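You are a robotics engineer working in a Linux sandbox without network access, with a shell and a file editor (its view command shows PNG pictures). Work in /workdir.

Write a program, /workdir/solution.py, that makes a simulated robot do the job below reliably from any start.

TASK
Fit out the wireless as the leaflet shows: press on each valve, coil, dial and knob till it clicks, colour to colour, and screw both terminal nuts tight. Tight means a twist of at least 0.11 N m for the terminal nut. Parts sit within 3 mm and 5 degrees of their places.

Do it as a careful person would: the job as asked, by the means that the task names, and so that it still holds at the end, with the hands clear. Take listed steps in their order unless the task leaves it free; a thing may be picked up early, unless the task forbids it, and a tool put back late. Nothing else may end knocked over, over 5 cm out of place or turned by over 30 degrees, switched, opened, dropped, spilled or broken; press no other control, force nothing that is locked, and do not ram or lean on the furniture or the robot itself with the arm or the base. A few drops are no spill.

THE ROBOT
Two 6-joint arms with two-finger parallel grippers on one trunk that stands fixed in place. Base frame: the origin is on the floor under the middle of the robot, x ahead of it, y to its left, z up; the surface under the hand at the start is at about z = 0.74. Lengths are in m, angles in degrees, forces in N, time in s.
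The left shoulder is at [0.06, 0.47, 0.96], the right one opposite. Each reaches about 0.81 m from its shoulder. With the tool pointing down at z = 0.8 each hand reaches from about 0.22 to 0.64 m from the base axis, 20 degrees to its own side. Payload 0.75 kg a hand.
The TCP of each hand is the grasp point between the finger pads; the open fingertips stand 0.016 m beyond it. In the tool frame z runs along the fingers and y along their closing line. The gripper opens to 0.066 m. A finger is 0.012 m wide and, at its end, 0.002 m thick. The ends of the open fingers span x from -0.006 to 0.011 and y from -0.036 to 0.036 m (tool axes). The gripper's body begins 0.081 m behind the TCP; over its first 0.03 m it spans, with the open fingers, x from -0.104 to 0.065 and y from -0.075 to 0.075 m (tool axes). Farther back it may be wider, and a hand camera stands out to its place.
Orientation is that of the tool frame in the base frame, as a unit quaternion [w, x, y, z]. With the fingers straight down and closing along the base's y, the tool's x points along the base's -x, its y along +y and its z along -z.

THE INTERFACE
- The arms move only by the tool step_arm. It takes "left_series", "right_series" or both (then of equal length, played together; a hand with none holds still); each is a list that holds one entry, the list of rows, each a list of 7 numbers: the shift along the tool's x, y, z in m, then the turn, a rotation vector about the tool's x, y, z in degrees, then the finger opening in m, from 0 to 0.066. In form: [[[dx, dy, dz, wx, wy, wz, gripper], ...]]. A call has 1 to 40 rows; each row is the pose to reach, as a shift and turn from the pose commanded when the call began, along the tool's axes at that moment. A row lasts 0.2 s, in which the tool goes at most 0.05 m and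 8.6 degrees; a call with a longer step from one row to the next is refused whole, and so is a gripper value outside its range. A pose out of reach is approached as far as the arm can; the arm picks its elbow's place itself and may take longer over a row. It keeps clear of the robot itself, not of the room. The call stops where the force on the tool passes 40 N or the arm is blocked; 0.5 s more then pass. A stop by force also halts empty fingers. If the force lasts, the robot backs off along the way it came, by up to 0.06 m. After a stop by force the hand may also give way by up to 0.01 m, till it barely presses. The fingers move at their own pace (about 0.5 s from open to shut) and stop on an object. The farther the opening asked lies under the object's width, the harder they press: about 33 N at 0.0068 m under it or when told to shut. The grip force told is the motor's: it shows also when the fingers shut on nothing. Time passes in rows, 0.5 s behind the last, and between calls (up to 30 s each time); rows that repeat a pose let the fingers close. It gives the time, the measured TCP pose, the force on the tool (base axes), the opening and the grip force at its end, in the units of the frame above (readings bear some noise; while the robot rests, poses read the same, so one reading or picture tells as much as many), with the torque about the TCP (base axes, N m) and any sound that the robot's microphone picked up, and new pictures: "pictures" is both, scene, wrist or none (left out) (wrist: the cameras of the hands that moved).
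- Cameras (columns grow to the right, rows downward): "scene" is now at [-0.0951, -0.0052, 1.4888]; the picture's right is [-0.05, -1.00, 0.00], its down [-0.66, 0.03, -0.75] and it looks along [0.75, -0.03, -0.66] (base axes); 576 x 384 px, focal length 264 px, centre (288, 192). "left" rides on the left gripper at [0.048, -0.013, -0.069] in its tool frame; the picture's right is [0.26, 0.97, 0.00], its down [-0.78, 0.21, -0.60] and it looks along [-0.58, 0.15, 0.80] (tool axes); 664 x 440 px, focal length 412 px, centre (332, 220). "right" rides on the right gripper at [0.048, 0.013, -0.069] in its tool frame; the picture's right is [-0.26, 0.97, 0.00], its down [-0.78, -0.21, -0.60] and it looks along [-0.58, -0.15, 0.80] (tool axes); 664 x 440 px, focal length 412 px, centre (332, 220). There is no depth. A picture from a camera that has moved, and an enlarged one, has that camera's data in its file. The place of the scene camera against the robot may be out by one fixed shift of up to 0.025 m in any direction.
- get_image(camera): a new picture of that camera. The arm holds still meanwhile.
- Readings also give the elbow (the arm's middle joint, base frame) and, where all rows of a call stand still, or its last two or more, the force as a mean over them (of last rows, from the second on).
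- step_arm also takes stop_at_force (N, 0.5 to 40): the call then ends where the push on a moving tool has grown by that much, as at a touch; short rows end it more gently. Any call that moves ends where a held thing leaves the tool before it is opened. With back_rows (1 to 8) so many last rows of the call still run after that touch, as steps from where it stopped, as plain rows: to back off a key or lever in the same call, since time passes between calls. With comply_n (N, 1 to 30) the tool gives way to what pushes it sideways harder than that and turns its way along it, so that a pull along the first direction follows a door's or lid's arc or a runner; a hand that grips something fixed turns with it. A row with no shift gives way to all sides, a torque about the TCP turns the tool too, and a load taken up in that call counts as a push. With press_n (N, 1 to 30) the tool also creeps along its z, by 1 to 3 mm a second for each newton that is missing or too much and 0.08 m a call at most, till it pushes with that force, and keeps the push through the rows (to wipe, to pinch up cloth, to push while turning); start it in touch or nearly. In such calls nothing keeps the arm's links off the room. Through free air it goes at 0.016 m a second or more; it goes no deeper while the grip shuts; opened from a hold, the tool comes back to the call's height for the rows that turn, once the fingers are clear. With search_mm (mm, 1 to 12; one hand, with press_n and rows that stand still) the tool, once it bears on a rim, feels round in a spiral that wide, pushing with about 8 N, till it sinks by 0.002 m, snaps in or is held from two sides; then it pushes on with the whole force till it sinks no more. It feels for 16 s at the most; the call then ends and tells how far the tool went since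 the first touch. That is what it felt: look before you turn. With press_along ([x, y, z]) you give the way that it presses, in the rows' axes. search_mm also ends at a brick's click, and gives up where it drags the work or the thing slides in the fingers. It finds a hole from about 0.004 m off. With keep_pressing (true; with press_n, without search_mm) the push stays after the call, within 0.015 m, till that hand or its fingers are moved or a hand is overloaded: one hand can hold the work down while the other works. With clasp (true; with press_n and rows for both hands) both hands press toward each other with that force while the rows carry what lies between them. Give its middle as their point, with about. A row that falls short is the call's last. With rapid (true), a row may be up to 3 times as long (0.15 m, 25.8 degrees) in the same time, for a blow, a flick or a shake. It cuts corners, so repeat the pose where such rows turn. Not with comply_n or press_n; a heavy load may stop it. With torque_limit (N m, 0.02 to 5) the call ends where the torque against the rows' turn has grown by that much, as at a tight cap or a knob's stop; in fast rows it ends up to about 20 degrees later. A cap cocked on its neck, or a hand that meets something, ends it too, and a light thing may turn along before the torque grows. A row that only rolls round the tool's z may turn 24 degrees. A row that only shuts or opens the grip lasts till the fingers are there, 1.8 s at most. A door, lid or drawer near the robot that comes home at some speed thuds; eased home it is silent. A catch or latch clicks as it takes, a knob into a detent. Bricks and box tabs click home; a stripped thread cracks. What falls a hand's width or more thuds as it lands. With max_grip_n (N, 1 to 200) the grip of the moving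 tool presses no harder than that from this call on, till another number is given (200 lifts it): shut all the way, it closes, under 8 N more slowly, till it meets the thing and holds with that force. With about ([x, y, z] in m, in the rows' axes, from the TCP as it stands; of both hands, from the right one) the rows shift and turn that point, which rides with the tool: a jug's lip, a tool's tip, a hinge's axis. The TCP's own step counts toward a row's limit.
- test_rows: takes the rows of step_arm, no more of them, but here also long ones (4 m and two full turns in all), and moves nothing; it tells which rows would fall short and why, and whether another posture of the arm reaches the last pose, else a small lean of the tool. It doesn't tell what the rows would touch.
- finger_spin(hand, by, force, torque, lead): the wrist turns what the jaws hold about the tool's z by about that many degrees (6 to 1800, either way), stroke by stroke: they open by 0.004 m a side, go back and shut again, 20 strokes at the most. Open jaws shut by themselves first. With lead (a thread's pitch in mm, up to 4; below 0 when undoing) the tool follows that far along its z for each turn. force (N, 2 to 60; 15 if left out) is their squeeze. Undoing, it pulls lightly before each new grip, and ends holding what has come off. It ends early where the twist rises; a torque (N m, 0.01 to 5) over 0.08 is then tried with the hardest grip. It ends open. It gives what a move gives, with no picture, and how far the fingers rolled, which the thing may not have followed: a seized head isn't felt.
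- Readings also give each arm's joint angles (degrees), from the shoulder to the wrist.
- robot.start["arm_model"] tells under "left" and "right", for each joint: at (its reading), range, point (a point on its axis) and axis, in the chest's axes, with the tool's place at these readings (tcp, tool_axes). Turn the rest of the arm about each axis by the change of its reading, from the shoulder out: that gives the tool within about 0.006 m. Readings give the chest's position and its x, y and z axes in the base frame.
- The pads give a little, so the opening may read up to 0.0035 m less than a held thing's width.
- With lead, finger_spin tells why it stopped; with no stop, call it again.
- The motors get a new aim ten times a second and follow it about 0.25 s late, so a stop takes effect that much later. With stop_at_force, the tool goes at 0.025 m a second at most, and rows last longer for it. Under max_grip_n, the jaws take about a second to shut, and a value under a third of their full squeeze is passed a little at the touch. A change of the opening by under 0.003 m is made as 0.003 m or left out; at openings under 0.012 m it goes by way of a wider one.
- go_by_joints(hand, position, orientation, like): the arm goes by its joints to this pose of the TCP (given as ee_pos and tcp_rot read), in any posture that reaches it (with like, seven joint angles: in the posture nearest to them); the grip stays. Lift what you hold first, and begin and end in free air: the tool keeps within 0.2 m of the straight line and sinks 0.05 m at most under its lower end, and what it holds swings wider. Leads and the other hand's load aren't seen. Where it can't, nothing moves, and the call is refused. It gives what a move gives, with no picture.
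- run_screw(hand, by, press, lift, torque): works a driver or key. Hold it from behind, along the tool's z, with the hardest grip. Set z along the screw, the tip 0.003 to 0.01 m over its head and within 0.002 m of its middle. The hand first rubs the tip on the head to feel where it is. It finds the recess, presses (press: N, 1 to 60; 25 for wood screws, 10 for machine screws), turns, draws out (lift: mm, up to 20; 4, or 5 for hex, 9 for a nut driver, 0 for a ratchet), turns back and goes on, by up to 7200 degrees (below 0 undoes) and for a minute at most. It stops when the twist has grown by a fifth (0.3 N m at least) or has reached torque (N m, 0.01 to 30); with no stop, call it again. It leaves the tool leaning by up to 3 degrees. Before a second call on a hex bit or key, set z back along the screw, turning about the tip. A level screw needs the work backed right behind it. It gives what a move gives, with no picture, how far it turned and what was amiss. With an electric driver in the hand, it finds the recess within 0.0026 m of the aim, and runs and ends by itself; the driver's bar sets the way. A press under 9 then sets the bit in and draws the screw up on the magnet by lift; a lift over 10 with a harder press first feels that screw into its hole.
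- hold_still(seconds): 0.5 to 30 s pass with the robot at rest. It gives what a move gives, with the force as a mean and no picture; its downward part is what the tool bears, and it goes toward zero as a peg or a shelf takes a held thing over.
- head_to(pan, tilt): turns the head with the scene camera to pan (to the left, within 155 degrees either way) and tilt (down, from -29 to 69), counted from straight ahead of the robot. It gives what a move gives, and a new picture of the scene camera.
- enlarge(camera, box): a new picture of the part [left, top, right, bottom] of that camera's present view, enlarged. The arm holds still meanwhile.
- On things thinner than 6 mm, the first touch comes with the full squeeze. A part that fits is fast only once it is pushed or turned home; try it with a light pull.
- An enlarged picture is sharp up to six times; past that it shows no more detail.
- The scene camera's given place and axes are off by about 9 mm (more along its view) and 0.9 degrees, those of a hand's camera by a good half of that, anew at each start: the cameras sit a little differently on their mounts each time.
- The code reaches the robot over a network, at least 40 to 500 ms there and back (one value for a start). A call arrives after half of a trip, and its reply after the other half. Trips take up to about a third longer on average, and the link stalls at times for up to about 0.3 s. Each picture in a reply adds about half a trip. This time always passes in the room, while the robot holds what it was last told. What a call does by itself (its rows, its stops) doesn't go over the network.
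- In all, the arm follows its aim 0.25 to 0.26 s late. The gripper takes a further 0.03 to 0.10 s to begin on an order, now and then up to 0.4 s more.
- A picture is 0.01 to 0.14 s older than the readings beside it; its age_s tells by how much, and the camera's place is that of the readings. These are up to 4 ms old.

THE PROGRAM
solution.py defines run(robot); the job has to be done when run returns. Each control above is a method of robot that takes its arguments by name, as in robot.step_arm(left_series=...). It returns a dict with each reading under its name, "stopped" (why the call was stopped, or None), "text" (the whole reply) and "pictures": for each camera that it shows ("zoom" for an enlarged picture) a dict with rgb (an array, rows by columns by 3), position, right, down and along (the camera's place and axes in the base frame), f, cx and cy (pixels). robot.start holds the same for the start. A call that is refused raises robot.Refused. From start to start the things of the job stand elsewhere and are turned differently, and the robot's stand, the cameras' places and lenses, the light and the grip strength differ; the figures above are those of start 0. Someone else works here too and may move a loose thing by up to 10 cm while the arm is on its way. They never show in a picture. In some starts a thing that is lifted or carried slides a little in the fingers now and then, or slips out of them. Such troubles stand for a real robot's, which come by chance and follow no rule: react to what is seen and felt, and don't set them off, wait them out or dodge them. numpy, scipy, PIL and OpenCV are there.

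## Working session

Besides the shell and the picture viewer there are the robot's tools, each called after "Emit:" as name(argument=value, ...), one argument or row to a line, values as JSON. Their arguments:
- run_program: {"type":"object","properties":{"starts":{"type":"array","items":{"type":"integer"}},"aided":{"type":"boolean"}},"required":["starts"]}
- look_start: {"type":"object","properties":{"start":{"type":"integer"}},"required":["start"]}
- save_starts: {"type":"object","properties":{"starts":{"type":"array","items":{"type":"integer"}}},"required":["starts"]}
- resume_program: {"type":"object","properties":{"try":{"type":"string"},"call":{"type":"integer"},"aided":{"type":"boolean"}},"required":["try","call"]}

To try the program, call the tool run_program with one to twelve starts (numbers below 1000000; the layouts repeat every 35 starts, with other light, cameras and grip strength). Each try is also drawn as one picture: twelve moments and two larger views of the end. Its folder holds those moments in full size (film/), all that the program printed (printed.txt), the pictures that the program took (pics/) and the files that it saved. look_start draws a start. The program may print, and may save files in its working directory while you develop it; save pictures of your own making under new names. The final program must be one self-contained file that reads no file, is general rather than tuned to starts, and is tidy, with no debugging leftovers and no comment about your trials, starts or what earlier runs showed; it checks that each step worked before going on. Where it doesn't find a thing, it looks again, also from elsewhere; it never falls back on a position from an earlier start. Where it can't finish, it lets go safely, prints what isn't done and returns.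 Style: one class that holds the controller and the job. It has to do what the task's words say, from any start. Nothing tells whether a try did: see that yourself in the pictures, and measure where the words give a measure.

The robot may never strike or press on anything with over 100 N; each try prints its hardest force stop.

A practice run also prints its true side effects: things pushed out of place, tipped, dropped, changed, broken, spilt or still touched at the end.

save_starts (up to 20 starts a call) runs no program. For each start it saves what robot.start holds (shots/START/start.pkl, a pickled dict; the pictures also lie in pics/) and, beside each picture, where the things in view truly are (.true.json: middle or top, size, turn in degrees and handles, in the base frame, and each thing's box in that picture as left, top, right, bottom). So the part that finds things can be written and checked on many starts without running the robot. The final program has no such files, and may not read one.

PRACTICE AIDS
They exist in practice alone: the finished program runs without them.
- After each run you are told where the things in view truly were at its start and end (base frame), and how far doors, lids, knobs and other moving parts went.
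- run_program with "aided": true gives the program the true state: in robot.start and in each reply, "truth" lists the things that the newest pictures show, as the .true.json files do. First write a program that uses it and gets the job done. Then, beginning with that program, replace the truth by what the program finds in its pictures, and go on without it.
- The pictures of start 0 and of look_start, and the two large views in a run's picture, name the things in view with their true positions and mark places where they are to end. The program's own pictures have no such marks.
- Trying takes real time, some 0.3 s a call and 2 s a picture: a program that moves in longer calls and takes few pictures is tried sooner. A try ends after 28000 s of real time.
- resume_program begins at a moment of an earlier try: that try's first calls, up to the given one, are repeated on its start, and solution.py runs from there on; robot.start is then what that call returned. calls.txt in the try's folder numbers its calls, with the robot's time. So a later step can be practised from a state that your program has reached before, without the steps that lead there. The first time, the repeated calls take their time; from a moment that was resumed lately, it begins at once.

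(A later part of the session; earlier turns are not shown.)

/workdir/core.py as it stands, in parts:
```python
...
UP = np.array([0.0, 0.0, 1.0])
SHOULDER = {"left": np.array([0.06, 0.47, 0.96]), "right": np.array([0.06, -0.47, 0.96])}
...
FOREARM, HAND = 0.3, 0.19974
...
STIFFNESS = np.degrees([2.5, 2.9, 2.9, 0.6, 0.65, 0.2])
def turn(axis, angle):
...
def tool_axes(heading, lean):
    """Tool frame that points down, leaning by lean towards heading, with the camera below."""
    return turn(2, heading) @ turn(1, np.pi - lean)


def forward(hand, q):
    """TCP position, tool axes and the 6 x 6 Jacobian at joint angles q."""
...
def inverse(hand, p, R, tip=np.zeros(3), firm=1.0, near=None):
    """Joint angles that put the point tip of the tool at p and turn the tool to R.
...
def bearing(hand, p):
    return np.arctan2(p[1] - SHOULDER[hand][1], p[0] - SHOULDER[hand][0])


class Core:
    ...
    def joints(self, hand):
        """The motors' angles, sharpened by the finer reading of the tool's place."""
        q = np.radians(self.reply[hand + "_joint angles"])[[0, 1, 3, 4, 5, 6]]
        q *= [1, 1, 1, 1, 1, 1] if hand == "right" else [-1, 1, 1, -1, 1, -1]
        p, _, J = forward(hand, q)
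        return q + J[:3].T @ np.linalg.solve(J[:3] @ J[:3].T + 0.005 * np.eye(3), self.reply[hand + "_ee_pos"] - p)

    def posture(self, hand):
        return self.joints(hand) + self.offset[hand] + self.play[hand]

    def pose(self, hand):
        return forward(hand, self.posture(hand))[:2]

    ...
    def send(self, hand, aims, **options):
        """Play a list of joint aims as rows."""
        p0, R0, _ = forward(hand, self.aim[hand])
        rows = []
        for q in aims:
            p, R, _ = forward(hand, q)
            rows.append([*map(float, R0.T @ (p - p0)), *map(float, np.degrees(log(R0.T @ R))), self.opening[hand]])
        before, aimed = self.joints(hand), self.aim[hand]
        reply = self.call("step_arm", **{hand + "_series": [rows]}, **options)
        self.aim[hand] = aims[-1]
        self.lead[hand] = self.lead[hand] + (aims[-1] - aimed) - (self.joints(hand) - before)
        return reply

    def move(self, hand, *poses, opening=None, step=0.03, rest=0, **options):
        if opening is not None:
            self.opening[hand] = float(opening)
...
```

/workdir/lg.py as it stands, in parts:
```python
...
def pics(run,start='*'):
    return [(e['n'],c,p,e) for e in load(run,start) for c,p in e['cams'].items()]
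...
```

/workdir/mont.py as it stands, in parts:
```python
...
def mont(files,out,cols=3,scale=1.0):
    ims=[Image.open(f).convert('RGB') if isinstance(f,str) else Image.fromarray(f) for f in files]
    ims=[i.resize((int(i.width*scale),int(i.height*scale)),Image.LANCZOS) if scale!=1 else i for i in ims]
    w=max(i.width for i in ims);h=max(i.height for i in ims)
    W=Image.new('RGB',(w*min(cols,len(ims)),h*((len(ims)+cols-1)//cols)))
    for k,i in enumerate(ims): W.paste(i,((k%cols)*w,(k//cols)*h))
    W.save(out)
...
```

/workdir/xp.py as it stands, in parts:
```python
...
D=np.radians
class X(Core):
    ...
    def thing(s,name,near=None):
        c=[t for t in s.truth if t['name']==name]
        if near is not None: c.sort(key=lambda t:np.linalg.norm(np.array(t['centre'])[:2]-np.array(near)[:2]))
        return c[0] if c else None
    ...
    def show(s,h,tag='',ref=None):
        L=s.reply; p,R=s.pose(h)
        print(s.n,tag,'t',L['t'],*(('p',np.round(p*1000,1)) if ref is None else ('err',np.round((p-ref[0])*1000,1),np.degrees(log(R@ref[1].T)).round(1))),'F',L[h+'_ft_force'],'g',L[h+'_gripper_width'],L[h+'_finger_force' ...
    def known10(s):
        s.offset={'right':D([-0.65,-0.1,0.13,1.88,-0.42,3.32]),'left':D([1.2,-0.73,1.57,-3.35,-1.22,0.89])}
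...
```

```bash
cd /workdir && cat xp.py && cat solution.py && cat lg.py && cat geo.py && cat mont.py
```

```text
import pickle,time
from core import *
np.set_printoptions(precision=2,suppress=True,linewidth=200)
D=np.radians
class X(Core):
    def __init__(s,robot):
        s.log=[]; s.n=0
        super().__init__(robot)
        import atexit; atexit.register(s.save)
        s.T={}; s.seetruth(robot.start)
    def seetruth(s,r):
        if r.get('truth'): s.truth=r['truth']
    def thing(s,name,near=None):
        c=[t for t in s.truth if t['name']==name]
        if near is not None: c.sort(key=lambda t:np.linalg.norm(np.array(t['centre'])[:2]-np.array(near)[:2]))
        return c[0] if c else None
    def call(s,name,**k):
        r=super().call(name,**k); s.n+=1; s.seetruth(r)
        e={a:b for a,b in r.items() if a!='pictures'}; e['n']=s.n; e['name']=name; e['args']=k
        e['cams']=dict(r.get('pictures') or {}); e['aim']=dict(s.aim); e['pose']={h:s.pose(h) for h in SHOULDER}; s.log.append(e)
        return r
    def save(s): pickle.dump(s.log,open('log.pkl','wb'))
    def show(s,h,tag='',ref=None):
        L=s.reply; p,R=s.pose(h)
        print(s.n,tag,'t',L['t'],*(('p',np.round(p*1000,1)) if ref is None else ('err',np.round((p-ref[0])*1000,1),np.degrees(log(R@ref[1].T)).round(1))),'F',L[h+'_ft_force'],'g',L[h+'_gripper_width'],L[h+'_finger_force'],L['stopped'] or '',*[l for l in L['text'].split('\n') if not l.startswith(('t:','left_','right_','left joints','right joints','chest','head','pictures'))])
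    def known10(s):
        s.offset={'right':D([-0.65,-0.1,0.13,1.88,-0.42,3.32]),'left':D([1.2,-0.73,1.57,-3.35,-1.22,0.89])}
    def zoomat(s,h,P,w):
        from geo import Cam
        p,R=s.pose(h); t,M=MOUNT10[h]
        c=Cam(dict(position=p+R@t,right=R@M[:,0],down=R@M[:,1],along=R@M[:,2],f=411.7,cx=332,cy=220)); u,v=c.px(P)
        u=np.clip(u,w,664-w); v=np.clip(v,w*440/664,440-w*440/664)
        return s.call('enlarge',camera=h,box=[int(u-w),int(v-w*440/664),int(u+w),int(v+w*440/664)])
MOUNT10={'left':(np.array([48-4.42,-12.52-5.29,-69.43+2.68])/1000,np.array([[0.2554, -0.776, -0.5767], [0.9668, 0.2051, 0.1522], [0.0002, -0.5964, 0.8027]])@exp(D([-0.34,0.16,0.22]))),
 'right':(np.array([47.81+5.74,13.25-3.29,-69.08+3.57])/1000,np.array([[-0.2562, -0.7757, -0.5767], [0.9666, -0.2059, -0.1525], [-0.0005, -0.5966, 0.8026]])@exp(D([-0.3,0.02,0.09])))}
import sys; sys.path.insert(0,'/workdir')
from xp import *
def run(robot):
    x=X(robot); x.known10(); T=robot.start['truth']
    C=np.array([0.593,-0.027,0.74]); RC=turn(2,D(-86)); ch=lambda a,b,c:C+RC@np.array([a,b,c])/1000
    def view(h,P,tilt,back,up,w,da=0):
        P=np.array(P); az=bearing(h,P)+D(da); R=tool_axes(az,D(tilt)); p=P-back*np.array([np.cos(az),np.sin(az),0])+up*UP
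        p0,R0=x.pose(h); hi=max(p[2]+0.05,0.87)
        x.move(h,(np.r_[p0[:2],max(hi,p0[2])],R0),(np.r_[p[:2],hi],R),(p+0.01*UP,R)); x.move(h,(p,R),step=0.005,rest=2,pictures='wrist'); x.zoomat(h,P,w); x.log[-1]['at']=P; x.log[-1]['hand']=h
    x.move('left',(np.array([0.35,0.35,1.0]),tool_axes(0,0.2)))
    h='right'
    x.move(h,(np.array([0.35,-0.3,0.9]),tool_axes(0.5,0.1)))
    for g in (0.05,0.036,0.02,0.0,0.066): x.move(h,x.pose(h),opening=g,rest=3,pictures='wrist')
    view(h,[0.434,-0.194,0.749],40,0.03,0.02,110)
    view(h,[0.434,-0.194,0.749],5,0.0,0.04,110)
    view(h,[0.554,-0.4,0.784],45,0.10,0.02,200)
    view(h,[0.554,-0.4,0.784],15,0.05,0.07,200)
    view(h,ch(60,-60,62),40,0.04,0.025,80)
    view(h,ch(135,-60,62),10,0.02,0.04,80)
    view(h,ch(23,10,60),38,0.02,0.03,70)
    view(h,ch(-35,62,60),38,0.03,0.035,110)
    view(h,ch(139,62,60),5,0.0,0.05,110)
    x.move(h,(np.array([0.45,-0.2,0.95]),tool_axes(0.5,0.3)),(np.array([0.35,-0.35,1.0]),tool_axes(0.5,0.2)))
    h='left'
    x.move(h,(np.array([0.35,0.3,0.9]),tool_axes(-0.5,0.1)))
    for g in (0.05,0.036,0.02,0.0,0.066): x.move(h,x.pose(h),opening=g,rest=3,pictures='wrist')
    view(h,[0.386,0.185,0.748],40,0.03,0.02,110)
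    view(h,[0.386,0.185,0.748],5,0.0,0.04,110)
    view(h,[0.47,0.341,0.752],40,0.05,0.02,150)
    view(h,[0.47,0.341,0.752],5,0.01,0.05,150)
    view(h,[0.654,0.221,0.777],40,0.06,0.035,200,25)
    view(h,[0.654,0.221,0.777],25,0.06,0.06,200,-40)
    view(h,[0.721,0.328,0.77],40,0.06,0.03,170,-25)
    view(h,ch(-148,62,58),35,0.03,0.03,110,-15)
    view(h,ch(-128,-48,60),40,0.03,0.03,70)
    x.save()
import pickle,glob,cv2,numpy as np
from mont import mont
def load(run,start='*'):
    f=glob.glob(f'/workdir/runs/{run:03d}_start{start}/log.pkl')[0]
    return pickle.load(open(f,'rb'))
def pics(run,start='*'):
    return [(e['n'],c,p,e) for e in load(run,start) for c,p in e['cams'].items()]
def plot(series,title='',W=270,H=200):
    im=np.full((H,W,3),255,np.uint8); X=np.concatenate([s[0] for s in series]); Y=np.concatenate([s[1] for s in series])
    x0,x1,y0,y1=X.min(),X.max(),Y.min(),Y.max()
    for (x,y),c in zip(series,[(200,0,0),(0,0,220),(0,150,0),(0,0,0),(200,0,200),(0,160,160)]*5):
        p=np.c_[8+(np.array(x)-x0)/(x1-x0+1e-9)*(W-16),H-18-(np.array(y)-y0)/(y1-y0+1e-9)*(H-40)].astype(np.int32)
        cv2.polylines(im,[p],False,c,1,cv2.LINE_AA)
        for u in p: cv2.circle(im,tuple(int(a) for a in u),2,c,-1)
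    cv2.putText(im,f'{title} y {y0:.2f}..{y1:.2f}',(2,12),0,.42,(0,0,0),1,cv2.LINE_AA); cv2.putText(im,f'x {x0:.2f}..{x1:.2f}',(2,H-3),0,.42,(0,0,0),1,cv2.LINE_AA)
    cv2.rectangle(im,(0,0),(W-1,H-1),(150,150,150)); return im
import numpy as np, cv2
from scipy.spatial.transform import Rotation as Rot
class Cam:
    def __init__(s,p):
        s.rgb=p.get('rgb'); s.t=np.array(p['position'],float)
        U,_,V=np.linalg.svd(np.array([p['right'],p['down'],p['along']],float).T); s.R=U@V
        s.f=p['f']; s.c=np.array([p['cx'],p['cy']])-0.5
    def copy(s,R=None,t=None):
        import copy; c=copy.copy(s)
        if R is not None: c.R=R
        if t is not None: c.t=t
        return c
    def px(s,P):
        Q=(np.asarray(P)-s.t)@s.R
        return s.c+s.f*Q[...,:2]/Q[...,2:]
    def ray(s,uv):
        uv=np.asarray(uv,float); d=np.concatenate([(uv-s.c)/s.f,np.ones(uv.shape[:-1]+(1,))],-1)@s.R.T
        return d
    def onz(s,uv,z):
        d=s.ray(uv); return s.t+d*((z-s.t[2])/d[...,2:])
    def moved(s,x,about=None):
        Q=Rot.from_rotvec(x[:3]).as_matrix(); a=s.t if about is None else about
        return s.copy(Q@s.R,a+Q@(s.t-a)+x[3:6])
    def infr(s,R,t):
        return s.copy(R.T@s.R,R.T@(s.t-t))
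def Rz(a): return Rot.from_euler('z',a,degrees=True).as_matrix()
def chassis_truth(e):
    t=[t for t in e['truth'] if t['name']=='valve wireless'][0]
    return Rz(t['yaw']),np.array([*t['centre'][:2],0.74])
import sys
from PIL import Image
def mont(files,out,cols=3,scale=1.0):
    ims=[Image.open(f).convert('RGB') if isinstance(f,str) else Image.fromarray(f) for f in files]
    ims=[i.resize((int(i.width*scale),int(i.height*scale)),Image.LANCZOS) if scale!=1 else i for i in ims]
    w=max(i.width for i in ims);h=max(i.height for i in ims)
    W=Image.new('RGB',(w*min(cols,len(ims)),h*((len(ims)+cols-1)//cols)))
    for k,i in enumerate(ims): W.paste(i,((k%cols)*w,(k//cols)*h))
    W.save(out)
if __name__=='__main__':
    mont(sys.argv[4:],sys.argv[1],int(sys.argv[2]),float(sys.argv[3]))
```

```bash
cd /workdir && cat ba.py && cat k1.py
```

```text
from lg import *; from geo import *
import sys
CH=dict(light=(1/3,1/3,1/3),red=(1,-.5,-.5),yellow=(.5,.5,-1),green=(-.7,1,-.3),blue=(-.8,-.2,1),orange=(.8,0,-.8),purple=(.3,-1,.7),brass=(.7,.3,-1),wood=(1,-.4,-.6))
CN=list(CH); CM=np.array([CH[c] for c in CN],np.float32)
M0=dict(H=50,pw=170,pd=95,pt=3,vx0=-35,vdx=58.5,vy=63,dr=25,so=18.7,si=15.6,sh=13,kx0=-35,kdx=58.5,ky=11.5,d1=-129.5,d2=-45,dy=-48,t1=62,t2=138,ty=-60,wr=9,wh=3,c1=-150.5,c2=-97.5,cy=65,cw=14,cl=25,sr=3,tr=2.6,pr=2.5,pp=9.5,py=65,bw=180,bd=105,tz=20)
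Z=np.array([0,0,1.])
def circ(c,r,n,ch,inside=1,a0=0,a1=360):
    a=np.radians(np.linspace(a0,a1,n,endpoint=False)+(a1-a0)/n/2); e=np.stack([np.cos(a),np.sin(a),0*a],1)
    return np.array(c)+r*e,np.cross(Z,e),-inside*e,np.full(n,CN.index(ch))
def line(a,b,n,ch,inw):
    a=np.array(a,float);b=np.array(b,float);t=(np.arange(n)+.5)/n
    return a+t[:,None]*(b-a),np.tile((b-a)/np.linalg.norm(b-a),(n,1)),np.tile(np.array(inw,float),(n,1)),np.full(n,CN.index(ch))
def post(c,r,z0,z1,n,ch,eye):
    d=eye[:2]*1000-c; D=np.linalg.norm(d); a=np.arctan2(d[1],d[0]); out=[]
    for s in (1,-1):
        b=a+s*np.arccos(min(1,r/D)); e=np.array([np.cos(b),np.sin(b),0])
        out.append(line(np.r_[c,z0]+r*e,np.r_[c,z1]+r*e,n,ch,-e))
    return out
def model(m,eye):
    H=m['H'];E=[];S=[];G=[]
    def add(g,*e):
        for x in e: E.append(x); G.extend([g]*len(x[0]))
    for k,c in enumerate(['red','yellow','green','blue']):
        p=np.array([m['vx0']+k*m['vdx'],m['vy']])
        add('disc',circ([*p,H],m['dr'],36,c)); add('si',circ([*p,H+m['sh']],m['si'],28,'light',-1))
        a=np.degrees(np.arctan2(*(eye[:2]*1000-p)[::-1]))
        add('so',circ([*p,H+m['sh']],m['so'],12,'light',1,a+90,a+270))
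        S.append((*p,m['so']-.5,H,H+m['sh']-.5))
        q=np.array([m['kx0']+k*m['kdx'],m['ky']]); add('spk',*post(q,m['sr'],H+2,H+10,3,'brass',eye)); S.append((*q,m['sr']-.3,H,H+14))
    for x in (m['d1'],m['d2']):
        q=np.array([x,m['dy']]); add('spd',*post(q,m['sr'],H+2,H+12,4,'brass',eye))
    for x in (m['t1'],m['t2']):
        q=np.array([x,m['ty']]); a=np.degrees(np.arctan2(*(eye[:2]*1000-q)[::-1]))
        add('wtop',circ([*q,H+m['wh']],m['wr'],12,'brass',1,a+90,a+270)); add('wbot',circ([*q,H],m['wr'],12,'brass',1,a-90,a+90))
        add('post',*post(q,m['tr'],H+12,H+17,2,'brass',eye)); S.append((*q,m['tr']+.5,H,H+22))
    for x,c in ((m['c1'],'orange'),(m['c2'],'purple')):
        w,l,y=m['cw'],m['cl'],m['cy']
        for s in (1,-1):
            add('rect',line([x+s*w,y-l,H],[x+s*w,y+l,H],10,c,[-s,0,0]),line([x-w,y+s*l,H],[x+w,y+s*l,H],7,c,[0,-s,0]))
            S.append((x,m['py']+s*m['pp'],m['pr'],H,H+12))
    for s in (1,-1):
        w,l=m['pw'],m['pd']
        add('panel',line([s*w,-l,H-m['pt']*(s*eye[0]*1000>w)],[s*w,l,H-m['pt']*(s*eye[0]*1000>w)],24,'wood',[s,0,0]))
        add('panel',line([-w,s*l,H-m['pt']*(s*eye[1]*1000>l)],[w,s*l,H-m['pt']*(s*eye[1]*1000>l)],40,'wood',[0,s,0]))
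        w,l=m['bw'],m['bd']
        if s*eye[0]*1000>w: add('foot',line([s*w,-l+5,0],[s*w,l-5,0],20,'light',[s,0,0]))
        if s*eye[1]*1000>l: add('foot',line([-w+5,s*l,0],[w-5,s*l,0],30,'light',[0,s,0]))
    P,T,N,C=[np.concatenate(x) for x in zip(*E)]
    return P/1000,T,N,C,np.array(S)/1000,np.array(G)
def hidden(P,eye,S):
    d=eye-P; out=np.zeros(len(P),bool)
    for x,y,r,z0,z1 in S:
        t0=np.clip((z0-P[:,2])/d[:,2],0,1); t1=np.clip((z1-P[:,2])/d[:,2],0,1)
        o=P[:,:2]-[x,y]; t=np.clip(-(o*d[:,:2]).sum(1)/(d[:,:2]**2).sum(1),t0,t1)
        out|=(np.linalg.norm(o+t[:,None]*d[:,:2],axis=1)<r)&(t1>t0)
    return out
def fmask(c,shape):
    m=np.zeros(shape,np.uint8)
    if c in('left','right'):
        for poly in ([(0,255),(195,150),(240,195),(215,440),(0,440)],[(435,85),(664,100),(664,440),(570,440),(432,150)]):
            p=np.array(poly)
            if c=='left': p[:,0]=664-p[:,0]
            cv2.fillPoly(m,[p],1)
        m=cv2.dilate(m,np.ones((45,45),np.uint8))
    return m
def setup(cam,m,mask,margin=0):
    P,T,N,C,S,G=model(m,cam.t)
    uv=cam.px(P); t=cam.px(P+T*1e-4)-uv; n=np.stack([-t[:,1],t[:,0]],1); n/=np.linalg.norm(n,axis=1)[:,None]
    n*=np.sign(((cam.px(P+N*1e-4)-uv)*n).sum(1))[:,None]
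    h,w=mask.shape; ok=((P-cam.t)@cam.R[:,2]>0.02)&(uv[:,0]>3-margin)&(uv[:,0]<w-4+margin)&(uv[:,1]>3-margin)&(uv[:,1]<h-4+margin)&~hidden(P,cam.t,S)
    if not margin: ok[ok]&=mask[uv[ok,1].astype(int),uv[ok,0].astype(int)]==0
    i=np.nonzero(ok)[0]
    return i,P[i],uv[i],n[i],C[i],G[i]
def coarse(cam,m,mask,rng=90):
    im=cv2.GaussianBlur(cam.rgb.astype(np.float32),(0,0),3)[::3,::3]@CM.T
    gy,gx=np.gradient(im,axis=(0,1)); mag=np.hypot(gx,gy)+5; ok=(mask[::3,::3]==0)[...,None]
    gx=np.pad(gx/mag*ok,((70,70),(70,70),(0,0)));gy=np.pad(gy/mag*ok,((70,70),(70,70),(0,0)))
    best=(-1,);r=rng//3
    for roll in np.arange(-6,6.1,1.5):
      for dz in (-0.01,0,0.01):
        c=cam.moved(np.r_[cam.R[:,2]*np.radians(roll),cam.R[:,2]*dz])
        i,P,uv,n,C,G=setup(c,m,mask,60); acc=np.zeros((2*r+1,2*r+1),np.float32)
        for (u,v),nn,ch in zip(np.round(uv/3).astype(int)+70,n,C):
            acc+=np.maximum(0,nn[0]*gx[v-r:v+r+1,u-r:u+r+1,ch]+nn[1]*gy[v-r:v+r+1,u-r:u+r+1,ch])**3
        k=np.unravel_index(acc.argmax(),acc.shape)
        if acc[k]>best[0]: best=(acc[k],c,(np.array(k[::-1])-r)*3)
    s,c,d=best
    return c.moved(np.r_[c.R@np.array([d[1],-d[0],0])/c.f,0,0,0])
def track(cam,m,mask,Ls=(16,12,8,5,4)):
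    im=cv2.GaussianBlur(cam.rgb.astype(np.float32),(0,0),0.8)
    for L in Ls:
        i,P,uv,n,C,G=setup(cam,m,mask)
        k=np.arange(-L-2,L+3); xy=(uv[:,None]+k[None,:,None]*n[:,None]).astype(np.float32)
        pr=(cv2.remap(im,xy[...,0],xy[...,1],cv2.INTER_LINEAR,borderMode=cv2.BORDER_REPLICATE)*CM[C][:,None]).sum(2)
        d=(pr[:,2:]-pr[:,:-2])/2; a,b,c=d[:,:-2],d[:,1:-1],d[:,2:]
        pk=(b>a)&(b>=c)&(b>1.5); off=k[2:-2]+np.where(pk,0.5*(a-c)/np.minimum(a-2*b+c,-1e-6),0)
        wt=pk*b**2/(b**2+25)*(b/np.maximum(b.max(1,keepdims=True),1e-3))**2
        J=np.stack([((cam.moved(e*1e-5).px(P)-uv)*n).sum(1)/1e-5 for e in np.eye(6)],1)
        x=np.zeros(6)
        for sg in np.geomspace(L/2,max(L/6,0.8),8):
            r=off-(J@x)[:,None]; q=wt*np.exp(-.5*(r/sg)**2); W=q.sum(1); tgt=(q*off).sum(1)/(W+1e-9); w=W/(W+0.15)
            x=np.linalg.solve(J.T@(J*w[:,None])/sg**2+np.diag([1/.05**2]*3+[1/.01**2]*3),J.T@(w*tgt)/sg**2)
        cam=cam.moved(x)
    return cam,(i,uv+n*tgt[:,None],n,w,G,tgt-J@x)
def draw(cam,m,mask,s=1):
    im=cv2.resize(cam.rgb,None,fx=s,fy=s,interpolation=cv2.INTER_CUBIC)
    for u in setup(cam,m,mask)[2]: cv2.circle(im,tuple(np.round(((u+.5)*s-.5)*8).astype(int)),8,(0,255,255),-1,cv2.LINE_AA,3)
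    return im
if __name__=='__main__':
    V=[]
    for run in (7,):
        for n,c,p,e in pics(run):
            if n in (3,38,39) or n>40: continue
            cam=Cam(p).infr(*chassis_truth(e)); mask=fmask(c,cam.rgb.shape[:2])
            c1=coarse(cam,M0,mask); c2,o=track(c1,M0,mask)
            print(n,c,len(o[0]),round(o[3].mean(),2),np.round(cam.R.T@Rot.from_matrix(c2.R@cam.R.T).as_rotvec(degrees=True),1),np.round((c2.t-cam.t)*1000,1))
            V.append((n,c,cam,c2,mask))
    pickle.dump(V,open('V.pkl','wb'))
    mont([draw(v[3],M0,v[4]) for v in V if v[0] in (4,7,12,23,28,29)],'v/a.png',3,0.85)
from ba import *; from kin import *; from dev import q2R
from scipy.optimize import least_squares
np.set_printoptions(precision=2,suppress=True,linewidth=200)
m=dict(H=52,pw=168,pd=93,pt=3,vx0=-35,vdx=58,vy=62,dr=24.7,so=18,si=15.25,sh=11,kx0=-35,kdx=58,ky=10,d1=-128,d2=-45,dy=-48,t1=60,t2=135,ty=-60,wr=8.1,wh=4.2,c1=-148,c2=-96,cy=62,cw=13.7,cl=24.2,sr=2.8,tr=2.6,pr=2.5,pp=9.5,py=62,bw=178.5,bd=103.5,tz=20)
V=pickle.load(open('V.pkl','rb')); _,cams=pickle.load(open('M.pkl','rb')); L={e['n']:e for e in load(7)}
D={'left':[],'right':[]}
for v,c in zip(V,cams):
    h=v[1]
    if h=='zoom': continue
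    c=c.copy(t=c.t*0.987); c,o=track(c,m,v[4],(8,5,4,4)); e=L[v[0]]; Rc,tc=chassis_truth(e)
    p,R=np.array(e[h+'_ee_pos']),q2R(e[h+'_tcp_rot']); q=qread(h,e); qi=ik(h,p,R)
    if v[0] in(6,10,22,26): print(np.degrees(q),np.degrees(qi-q),(fk(h,q)[0]-p)*1000)
    c0=Cam(e['cams'][h]); 
    D[h].append(dict(n=v[0],q=qi,qc=ik(h,*e['cmd'][h]),mt=R.T@(c0.t-p),mR=R.T@c0.R,t=Rc@c.t+tc,R=Rc@c.R,tc=tc,p=p,Rt=R))
pickle.dump(D,open('D.pkl','wb'))
for h in D:
    mt=np.mean([d['mt'] for d in D[h]],0); mR=Rot.from_matrix([d['mR'] for d in D[h]]).mean().as_matrix(); print(h,mt*1000,mR.round(4).tolist())
    def res(x):
        out=[]
        for d in D[h]:
            p,R=fk(h,d['q']+x[:6]); t=p+R@(mt+x[6:9]); Rm=R@mR@Rot.from_rotvec(x[9:12]).as_matrix()
            Y=rot(2,x[12]); out.append(np.r_[(Y@(d['t']-d['tc'])+d['tc']-t)*1000,Rot.from_matrix(Y@d['R']@Rm.T).as_rotvec(degrees=True)*4])
        return np.array(out)
    s=least_squares(lambda x:np.r_[res(x).ravel(),x[6:9]/.004,x[9:12]/.01,x[12]/.004],np.zeros(13),loss='soft_l1'); x=s.x
    print(np.degrees(x[:6]),x[6:9]*1000,np.degrees(x[9:]))
    for d,r in zip(D[h],res(x)): print(d['n'],np.degrees(d['q']).round(),r[:3],r[3:]/4,np.degrees(d['q']-d['qc']))
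```

```bash
cd /workdir && ls runs runs/013_start10 runs/013_start10/pics | head -80; python3 - <<'E'
from lg import *
P=pics(13)
print([(n,c) for n,c,p,e in P])
mont([p['rgb'] for n,c,p,e in P if c=='zoom'],'v/a.png',3,0.75)
E
```

```text
runs:
002_start1
004_start0
005_start0
006_start10
007_start10
008_start10
008_start3
009_start10
010_start10
011_start10
012_start10
013_start10

runs/013_start10:
calls.txt
film
film.png
log.pkl
pics
printed.txt
solution.py

runs/013_start10/pics:
000_left.json
000_left.png
000_right.json
000_right.png
000_scene.json
000_scene.png
003_right.json
003_right.png
005_right.json
005_right.png
006_right.json
006_right.png
007_right.json
007_right.png
009_right.json
009_right.png
012_right.json
012_right.png
013_zoom.json
013_zoom.png
016_right.json
016_right.png
017_zoom.json
017_zoom.png
020_right.json
020_right.png
021_zoom.json
021_zoom.png
024_right.json
024_right.png
025_zoom.json
025_zoom.png
028_right.json
028_right.png
029_zoom.json
029_zoom.png
031_right.json
031_right.png
033_zoom.json
033_zoom.png
035_right.json
035_right.png
036_zoom.json
036_zoom.png
039_right.json
039_right.png
040_zoom.json
040_zoom.png
[(3, 'right'), (4, 'right'), (5, 'right'), (6, 'right'), (7, 'right'), (9, 'right'), (10, 'zoom'), (12, 'right'), (13, 'zoom'), (15, 'right'), (16, 'zoom'), (18, 'right'), (19, 'zoom'), (21, 'right'), (22, 'zoom'), (24, 'right'), (25, 'zoom'), (27, 'right'), (28, 'zoom'), (30, 'right'), (31, 'zoom')]
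```

View /workdir/start0/pics/000_scene.png

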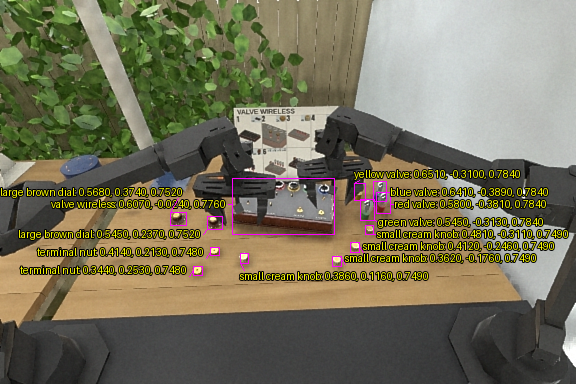

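View /workdir/v/a.png

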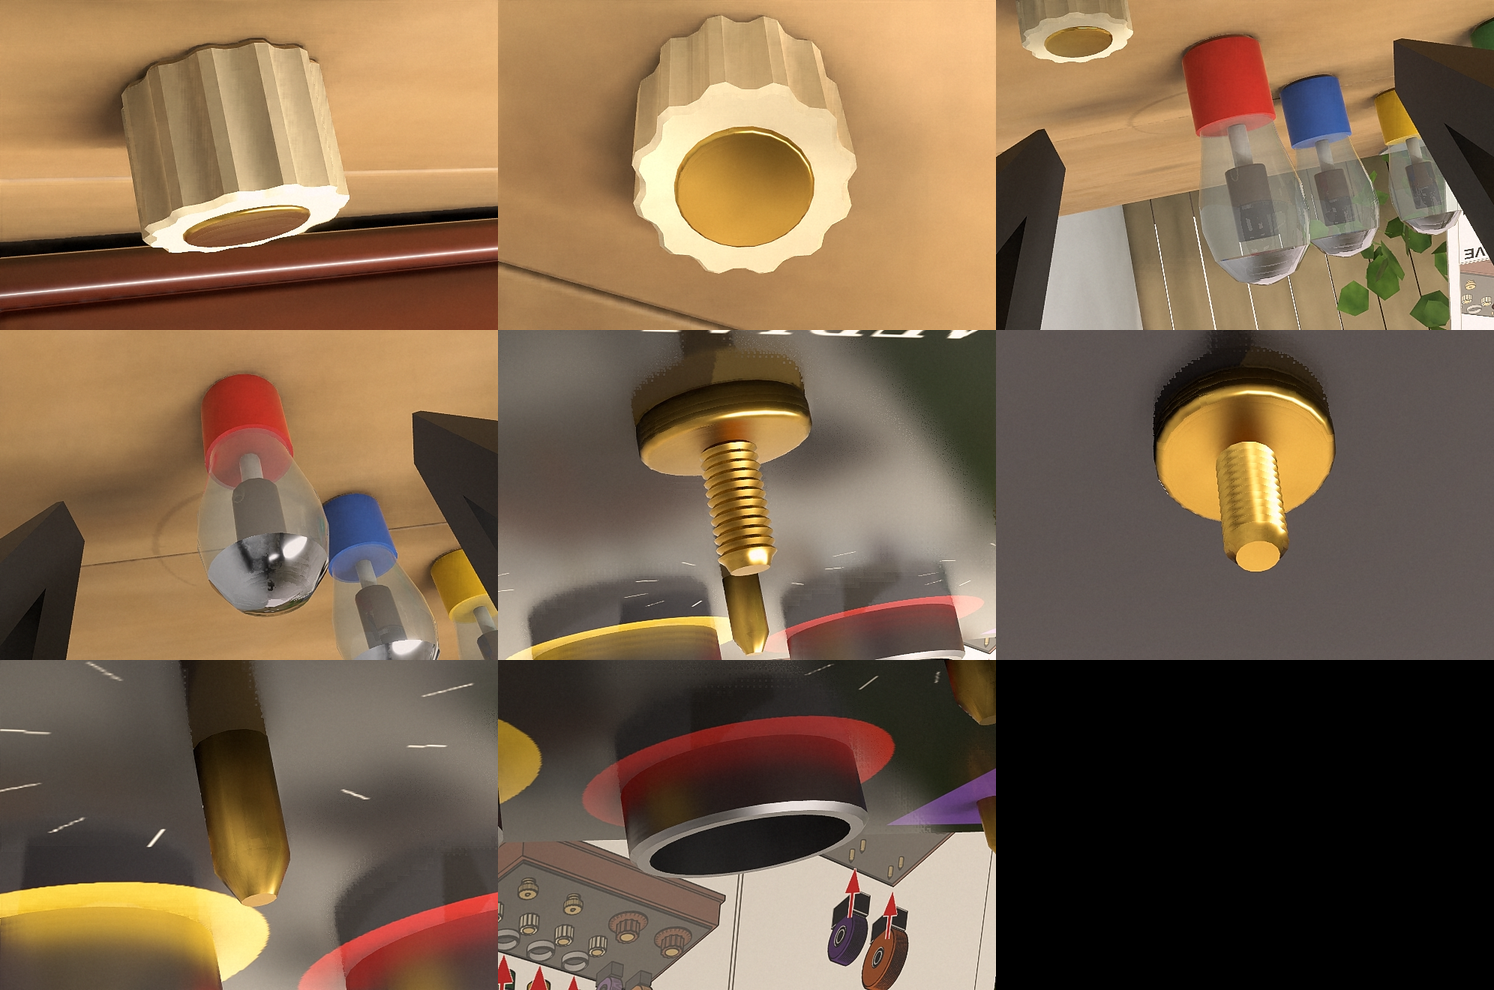

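```bash
cd /workdir && python3 - <<'E'
from lg import *
P=pics(13)
mont([p['rgb'] for n,c,p,e in P if n in (3,5,6,7)],'v/a.png',2,1.0)
e=P[0][3]
print(e['text'])
print(e['truth'][:3])
print([(n,e['right_gripper_width']) for n,c,p,e in P[:5]])
E
```

```text
t: 5.9
left_ee_pos: [0.3544, 0.3527, 1.0046]
left_tcp_rot: [0.107, 0.009, 0.994, 0.021]
left_ft_force: [8.1, -3.4, 2.2]
left_mean force: [7.98, -4.55, 2.19]
left_wrist_torque: [0.02, 0.25, 0.08]
left_gripper_width: 0.066
left_finger_force: 0.2
left_joint angles: [26.4, -13.4, 0.0, 116.2, -8.1, 67.3, 27.8]
left_elbow: [0.0491, 0.475, 1.266]
right_ee_pos: [0.3485, -0.3014, 0.8988]
right_tcp_rot: [0.048, -0.291, 0.956, -0.002]
right_ft_force: [8.2, 4.8, -2.1]
right_mean force: [9.16, 5.66, -1.63]
right_wrist_torque: [-0.1, 0.31, -0.06]
right_gripper_width: 0.0502
right_finger_force: 0.0
right_joint angles: [31.3, 0.7, 0.0, 121.9, -2.1, 52.3, -1.4]
right_elbow: [0.114, -0.4371, 1.259]
right joints allow a turn about the tool's z of: [170.0, -170.0]
chest position: [-0.0001, -0.0001, 0.9597]
chest axes: [[1.0, 0.0, 0.0], [0.0, 1.0, 0.0], [0.0, 0.0, 1.0]]
head pan, tilt: [7.2, 53.4]
[{'name': 'valve wireless', 'centre': [0.593, -0.027, 0.776], 'size': [0.36, 0.21, 0.073], 'yaw': -86.0, 'tilt': 0, 'foot_top_z': [0.74, 0.813]}, {'name': 'red valve', 'centre': [0.554, -0.4, 0.784], 'size': [0.039, 0.037, 0.088], 'yaw': -103.0, 'tilt': 0, 'foot_top_z': [0.74, 0.828]}, {'name': 'yellow valve', 'centre': [0.675, -0.288, 0.784], 'size': [0.039, 0.037, 0.088], 'yaw': -107.0, 'tilt': 0, 'foot_top_z': [0.74, 0.828]}]
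[(3, 0.0502), (4, 0.036), (5, 0.0201), (6, 0.0), (7, 0.0657)]
```

View /workdir/v/a.png

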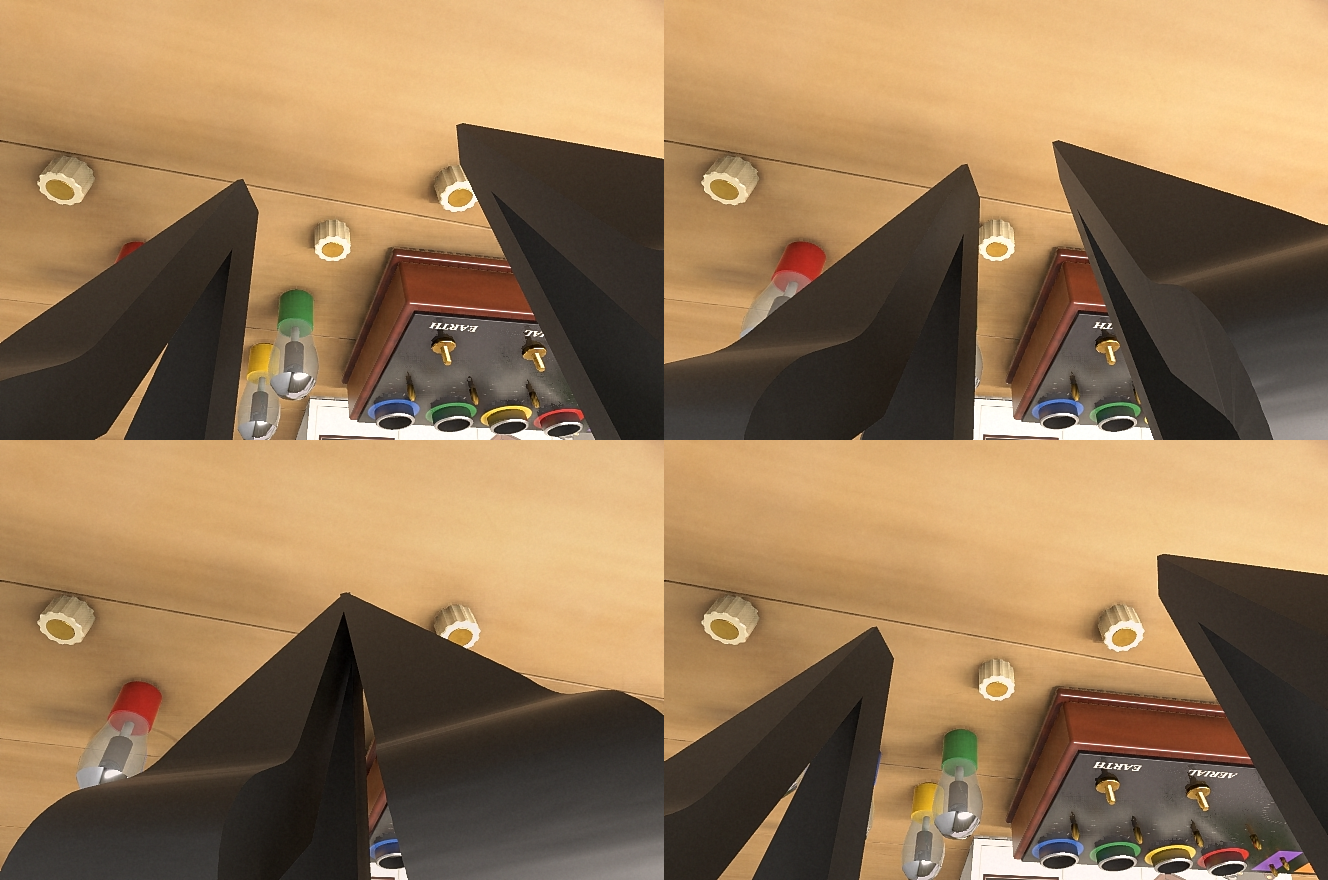

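```bash
cd /workdir && cat > f1.py <<'E'
from lg import *; from geo import *; from xp import MOUNT10
P=[x for x in pics(13) if x[0]<=7]
t,M=MOUNT10['right']
out=[]
for n,c,p,e in P:
    if n not in (7,4): continue
    cam=Cam(dict(position=t,right=M[:,0],down=M[:,1],along=M[:,2],f=p['f'],cx=332,cy=220)); w=e['right_gripper_width']
    for s in (-1,1):
        u=cam.px(np.array([0,s*w/2,0.016])); x0,y0=int(u[0])-50,int(u[1])-40
        im=cv2.resize((255*(p['rgb'][y0:y0+120,x0:x0+100]/255.)**0.6).astype(np.uint8),None,fx=4,fy=4,interpolation=cv2.INTER_CUBIC)
        for x in (-6,0,6,11):
            for z in (16,8,0):
                v=(cam.px(np.array([x/1000,s*w/2,z/1000]))-[x0,y0]+.5)*4-.5
                cv2.circle(im,tuple(int(a) for a in v),2,(0,255,255) if z==16 else (255,0,0),-1)
        out.append(im)
mont(out,'v/a.png',4,1)
print(P[0][2]['f'])
E
python3 f1.py
```

```text
411.7
```

View /workdir/v/a.png

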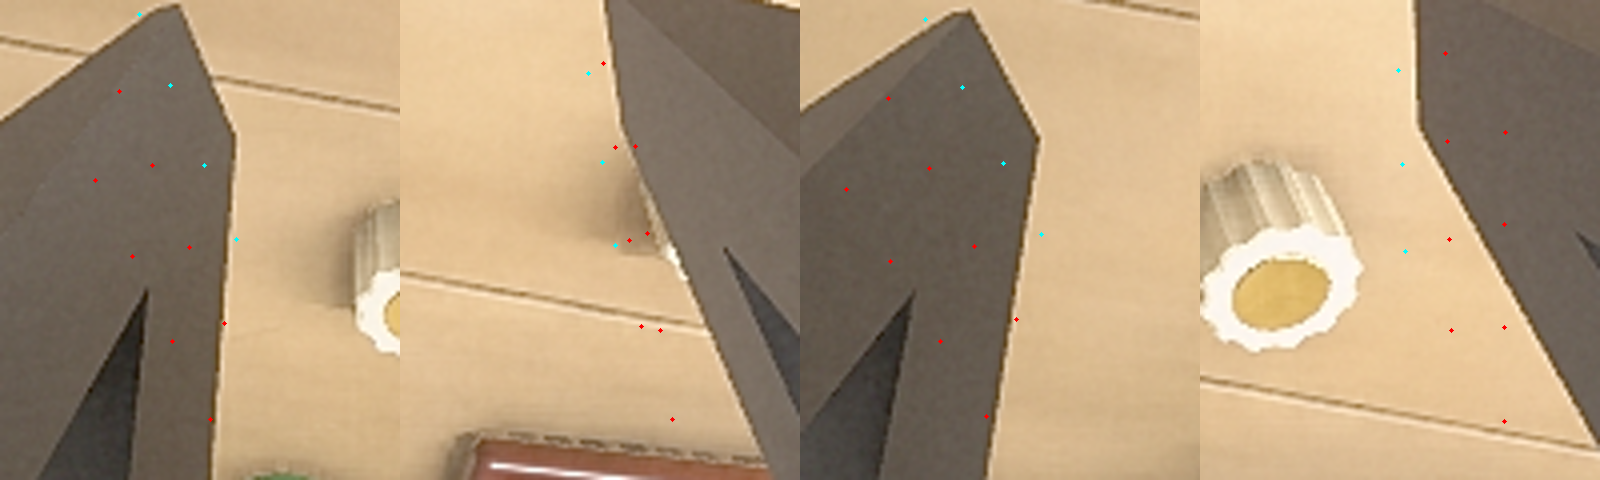

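```bash
cd /workdir
python3 - <<'E'
import re
s=open('core.py').read()
s=s.replace('''        self.aim[hand] = aims[-1]
        self.lead[hand] = self.lead[hand] + (aims[-1] - aimed) - (self.joints(hand) - before)
        return reply
''','''        self.aim[hand] = aims[-1]
        self.lead[hand] = self.lead[hand] + (aims[-1] - aimed) - (self.joints(hand) - before)
        if reply["stopped"] or "press_n" in options:
            self.aim[hand], self.lead[hand] = self.joints(hand), np.zeros(6)
        return reply
''')
open('core.py','w').write(s)
E
cat >> xp.py <<'E'
C10=np.array([0.593,-0.027,0.74]); RC10=turn(2,D(-86)); ch=lambda a,b,c:C10+RC10@np.array([a,b,c])/1000
def minlean(h,P,tip,lim=0.585,lo=5):
    for t in range(lo,80):
        R=tool_axes(bearing(h,P),D(t))
        if np.linalg.norm(P-R@tip-HAND*R[:,2]-SHOULDER[h])<lim: return t
def goto(x,h,P,R,tip,**k):
    return x.move(h,inverse(h,P,R,tip),**k)
def point(x,h,tip):
    p,R=x.pose(h); return p+R@tip
def shove(x,h,F,tip,rows=3,**k):
    """add a force F at the point tip through the joint aims"""
    p,R,J=forward(h,x.posture(h)); Jp=J[:3]+np.cross(J[3:].T,R@tip).T
    dq=Jp.T@F/STIFFNESS
    return x.send(h,[x.aim[h]+dq*min(1,(i+1)/rows) for i in range(rows+1)],**k)
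E
cat > solution.py <<'E'
import sys; sys.path.insert(0,'/workdir')
from xp import *
def run(robot):
    x=X(robot); x.known10(); h='right'
    x.move('left',(np.array([0.35,0.35,1.0]),tool_axes(0,0.2)))
    tip=np.array([0.004,0,0.008]); gh=0.013
    S=ch(81,10,52); K=np.array([0.434,-0.194,0.74])
    t=minlean(h,S+(gh+0.0)*UP,tip); print('lean',t)
    R=tool_axes(bearing(h,K),D(t))
    goto(x,h,K+0.07*UP,R,tip,opening=0.05)
    goto(x,h,K+0.025*UP,R,tip,step=0.01); goto(x,h,K+gh*UP,R,tip,step=0.005,rest=1)
    goto(x,h,K+gh*UP,R,tip,step=0.005,rest=1,pictures='wrist'); x.show(h,'pre'); print(point(x,h,tip)*1000)
    x.opening[h]=0.0; x.send(h,[x.aim[h]]*3,pictures='wrist'); x.show(h,'grip'); print(point(x,h,tip)*1000)
    p,R0=x.pose(h); base=R0.T@(np.r_[x.thing('small cream knob',K)['centre'][:2],0.74]-p); up=R0.T@UP; print('base',base*1000)
    R=turn(2,bearing(h,S)-bearing(h,K))@R0
    x.move(h,inverse(h,K+0.11*UP,R0,base),inverse(h,S+0.05*UP,R,base))
    goto(x,h,S+0.02*UP,R,base,step=0.01,rest=1); goto(x,h,S+0.02*UP,R,base,step=0.01,rest=1,pictures='both')
    def tell(tag):
        k=x.thing('small cream knob',S); r=x.reply
        print(x.n,tag,'est',np.round((point(x,h,base)-S)*1000,1),'true',np.round((np.array(k['centre'])-S-0.0095*UP)*1000,1),k['tilt'],'F',r[h+'_ft_force'],r['stopped'] or '',[l for l in r['text'].split('\n') if not l.startswith(('t:','left_','right_','left joints','right joints','chest','head','pictures'))])
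    tell('hover')
    for off in ((0,0),(3,0),(-3,0),(0,3),(0,-3),(5,0),(0,5),(0,0)):
        o=np.r_[off,0]/1000
        goto(x,h,S+o+0.025*UP,R,base,step=0.005); goto(x,h,S+o+0.019*UP,R,base,step=0.005);goto(x,h,S+o+0.019*UP,R,base,step=0.005,pictures='wrist'); tell(f'over {off}')
        goto(x,h,S+o+0.007*UP,R,base,step=0.002,rest=1,pictures='wrist'); tell('  down')
    goto(x,h,S,R,base,step=0.002,rest=1,pictures='wrist'); tell('  down0')
    for k in range(7):
        r=shove(x,h,-4*UP,base,pictures='wrist'); tell(f'push {4*k+4}')
        if r['stopped'] or 'click' in r['text']: break
    x.send(h,[x.aim[h]-0.5*x.lead[h],x.aim[h]-x.lead[h]]); tell('eased')
    x.opening[h]=0.045; x.send(h,[x.aim[h]]*3); 
    goto(x,h,S+0.04*UP,R,base,step=0.01,pictures='both'); tell('off')
E
```

```text
(no output)
```

Emit:
run_program(
  starts=[10],
  aided=true,
)

```text
start 10: the program ran to its end; ended at 75 s after 50 calls; force stops 2, the hardest at 40 N; side effects: none; picture: runs/014_start10/film.png
truly, at the start (base frame, m): valve wireless middle [0.593, -0.027, 0.776], turned -86.0 degrees; red valve middle [0.554, -0.4, 0.784], turned -103.0 degrees; yellow valve middle [0.675, -0.288, 0.784], turned -107.0 degrees; green valve middle [0.585, -0.273, 0.784], turned -67.0 degrees; blue valve middle [0.623, -0.354, 0.784], turned -113.0 degrees; orange coil middle [0.654, 0.221, 0.777], turned -83.0 degrees; purple coil middle [0.721, 0.328, 0.77], turned -85.0 degrees; large brown dial middle [0.535, 0.239, 0.752], turned -75.0 degrees; large brown dial middle [0.47, 0.341, 0.752], turned -116.0 degrees; small cream knob middle [0.434, -0.194, 0.749], turned -104.0 degrees; small cream knob middle [0.499, -0.263, 0.749], turned -80.0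 degrees; small cream knob middle [0.484, -0.439, 0.749], turned -89.0 degrees; small cream knob middle [0.465, 0.26, 0.749], turned -56.0 degrees; terminal nut middle [0.386, 0.185, 0.748], turned -65.0 degrees; terminal nut middle [0.568, 0.385, 0.748], turned -101.0 degrees
truly, at the end (base frame, m): valve wireless middle [0.592, -0.027, 0.776], turned -86.0 degrees; red valve middle [0.554, -0.4, 0.784], turned -103.0 degrees; yellow valve middle [0.675, -0.288, 0.784], turned -107.0 degrees; green valve middle [0.585, -0.273, 0.784], turned -67.0 degrees; blue valve middle [0.623, -0.354, 0.784], turned -113.0 degrees; orange coil middle [0.654, 0.221, 0.777], turned -83.0 degrees; purple coil middle [0.721, 0.328, 0.77], turned -85.0 degrees; large brown dial middle [0.535, 0.239, 0.752], turned -75.0 degrees; large brown dial middle [0.47, 0.341, 0.752], turned -116.0 degrees; small cream knob middle [0.608, -0.107, 0.806], turned -123.0 degrees; small cream knob middle [0.499, -0.263, 0.749], turned -80.0 degrees; small cream knob middle [0.484, -0.439, 0.749], turned -89.0 degrees; small cream knob middle [0.465, 0.26, 0.749], turned -56.0 degrees; terminal nut middle [0.386, 0.185, 0.748], turned -65.0 degrees; terminal nut middle [0.568, 0.385, 0.748], turned -101.0 degrees; leaflet middle [0.848, -0.006, 0.873], turned -86.0 degrees
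2, -14.3, 1.8]  []
21   down est [-1.7  1.6 15.9] true [-2.6  0.1 17.5] 2 F [-14.1, -10.5, 12.5]  []
24 over (0, 3) est [-1.9  0.6 11.7] true [-0.6  0.1 13.5] 3 F [17.9, 9.2, -8.8]  []
25   down est [-1.4  0.4  7.9] true [-0.6  0.1  9.5] 4 F [-11.6, -8.8, 3.6]  []
28 over (0, -3) est [ 0.5 -7.8 17.4] true [ 1.4 -8.9 19.5] 4 F [17.9, 12.1, -5.8]  ['stops so far: 1, the hardest at 40 N']
29   down est [ 3.2 -5.6 15.6] true [ 3.4 -5.9 17.5] 5 F [-4.6, -2.2, 5.5]  ['stops so far: 1, the hardest at 40 N']
32 over (5, 0) est [ 5.6  0.2 16.1] true [ 6.4 -0.9 17.5] 4 F [23.9, 16.0, -2.3]  ['stops so far: 1, the hardest at 40 N']
33   down est [ 6.3  0.3 15.6] true [ 6.4 -0.9 17.5] 4 F [10.1, 8.1, 12.4]  ['stops so far: 1, the hardest at 40 N']
36 over (0, 5) est [-0.5  4.1 18.7] true [ 0.4  3.1 20.5] 3 F [26.2, 18.4, -3.7]  ['stops so far: 1, the hardest at 40 N']
37   down est [ 0.5  4.9 15.2] true [ 0.4  4.1 17.5] 3 F [5.6, 3.7, 12.5]  ['stops so far: 1, the hardest at 40 N']
40 over (0, 0) est [-0.  -0.6 18.6] true [ 0.4 -1.9 20.5] 3 F [24.4, 16.2, -3.0]  ['stops so far: 1, the hardest at 40 N']
41   down est [-1.7 -0.1  5.3] true [-0.6 -0.9  7.5] 3 F [-7.8, -5.7, 4.3]  ['stops so far: 1, the hardest at 40 N']
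42   down0 est [-0.9  0.1  3.7] true [-0.6 -0.9  5.5] 2 F [0.1, 0.6, 12.5]  ['stops so far: 1, the hardest at 40 N']
43 push 4 est [-1.   0.1  2.6] true [-0.6  0.1  4.5] 1 F [-19.4, -12.4, 14.6]  ['heard: snap', 'stops so far: 1, the hardest at 40 N']
44 push 8 est [-0.9 -0.   2.6] true [-0.6  0.1  4.5] 1 F [-9.5, -6.2, 20.1]  ['stops so far: 1, the hardest at 40 N']
45 push 12 est [-0.8 -0.1  2.5] true [-0.6  0.1  4.5] 1 F [6.3, 5.2, 26.1]  ['stops so far: 1, the hardest at 40 N']
46 push 16 est [-0.7 -0.1  2.4] true [-0.6  0.1  4.5] 0 F [-17.2, -11.9, 28.1]  ['stops so far: 1, the hardest at 40 N']
47 push 20 est [-0.9  0.5  2.4] true [-0.6  0.1  4.5] 0 F [8.8, 6.4, 3.5] stopped in row 4 (right hand): the force on the tool passed its limit at 40 N (the readings are from after the stop); the commanded pose is now the measured one ['stops so far: 2, the hardest at 40 N', 'stopped in row 4 (right hand): the force on the tool passed its limit at 40 N (the readings are from after the stop); the commanded pose is now the measured one']
48 eased est [-1.   0.4  2.4] true [-0.6  0.1  4.5] 0 F [8.4, 5.5, 2.1]  ['stops so far: 2, the hardest at 40 N']
50 off est [-1.3 -1.1 34. ] true [-0.6  0.1  4.5] 0 F [2.1, 0.2, -7.5]  ['stops so far: 2, the hardest at 40 N']
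```

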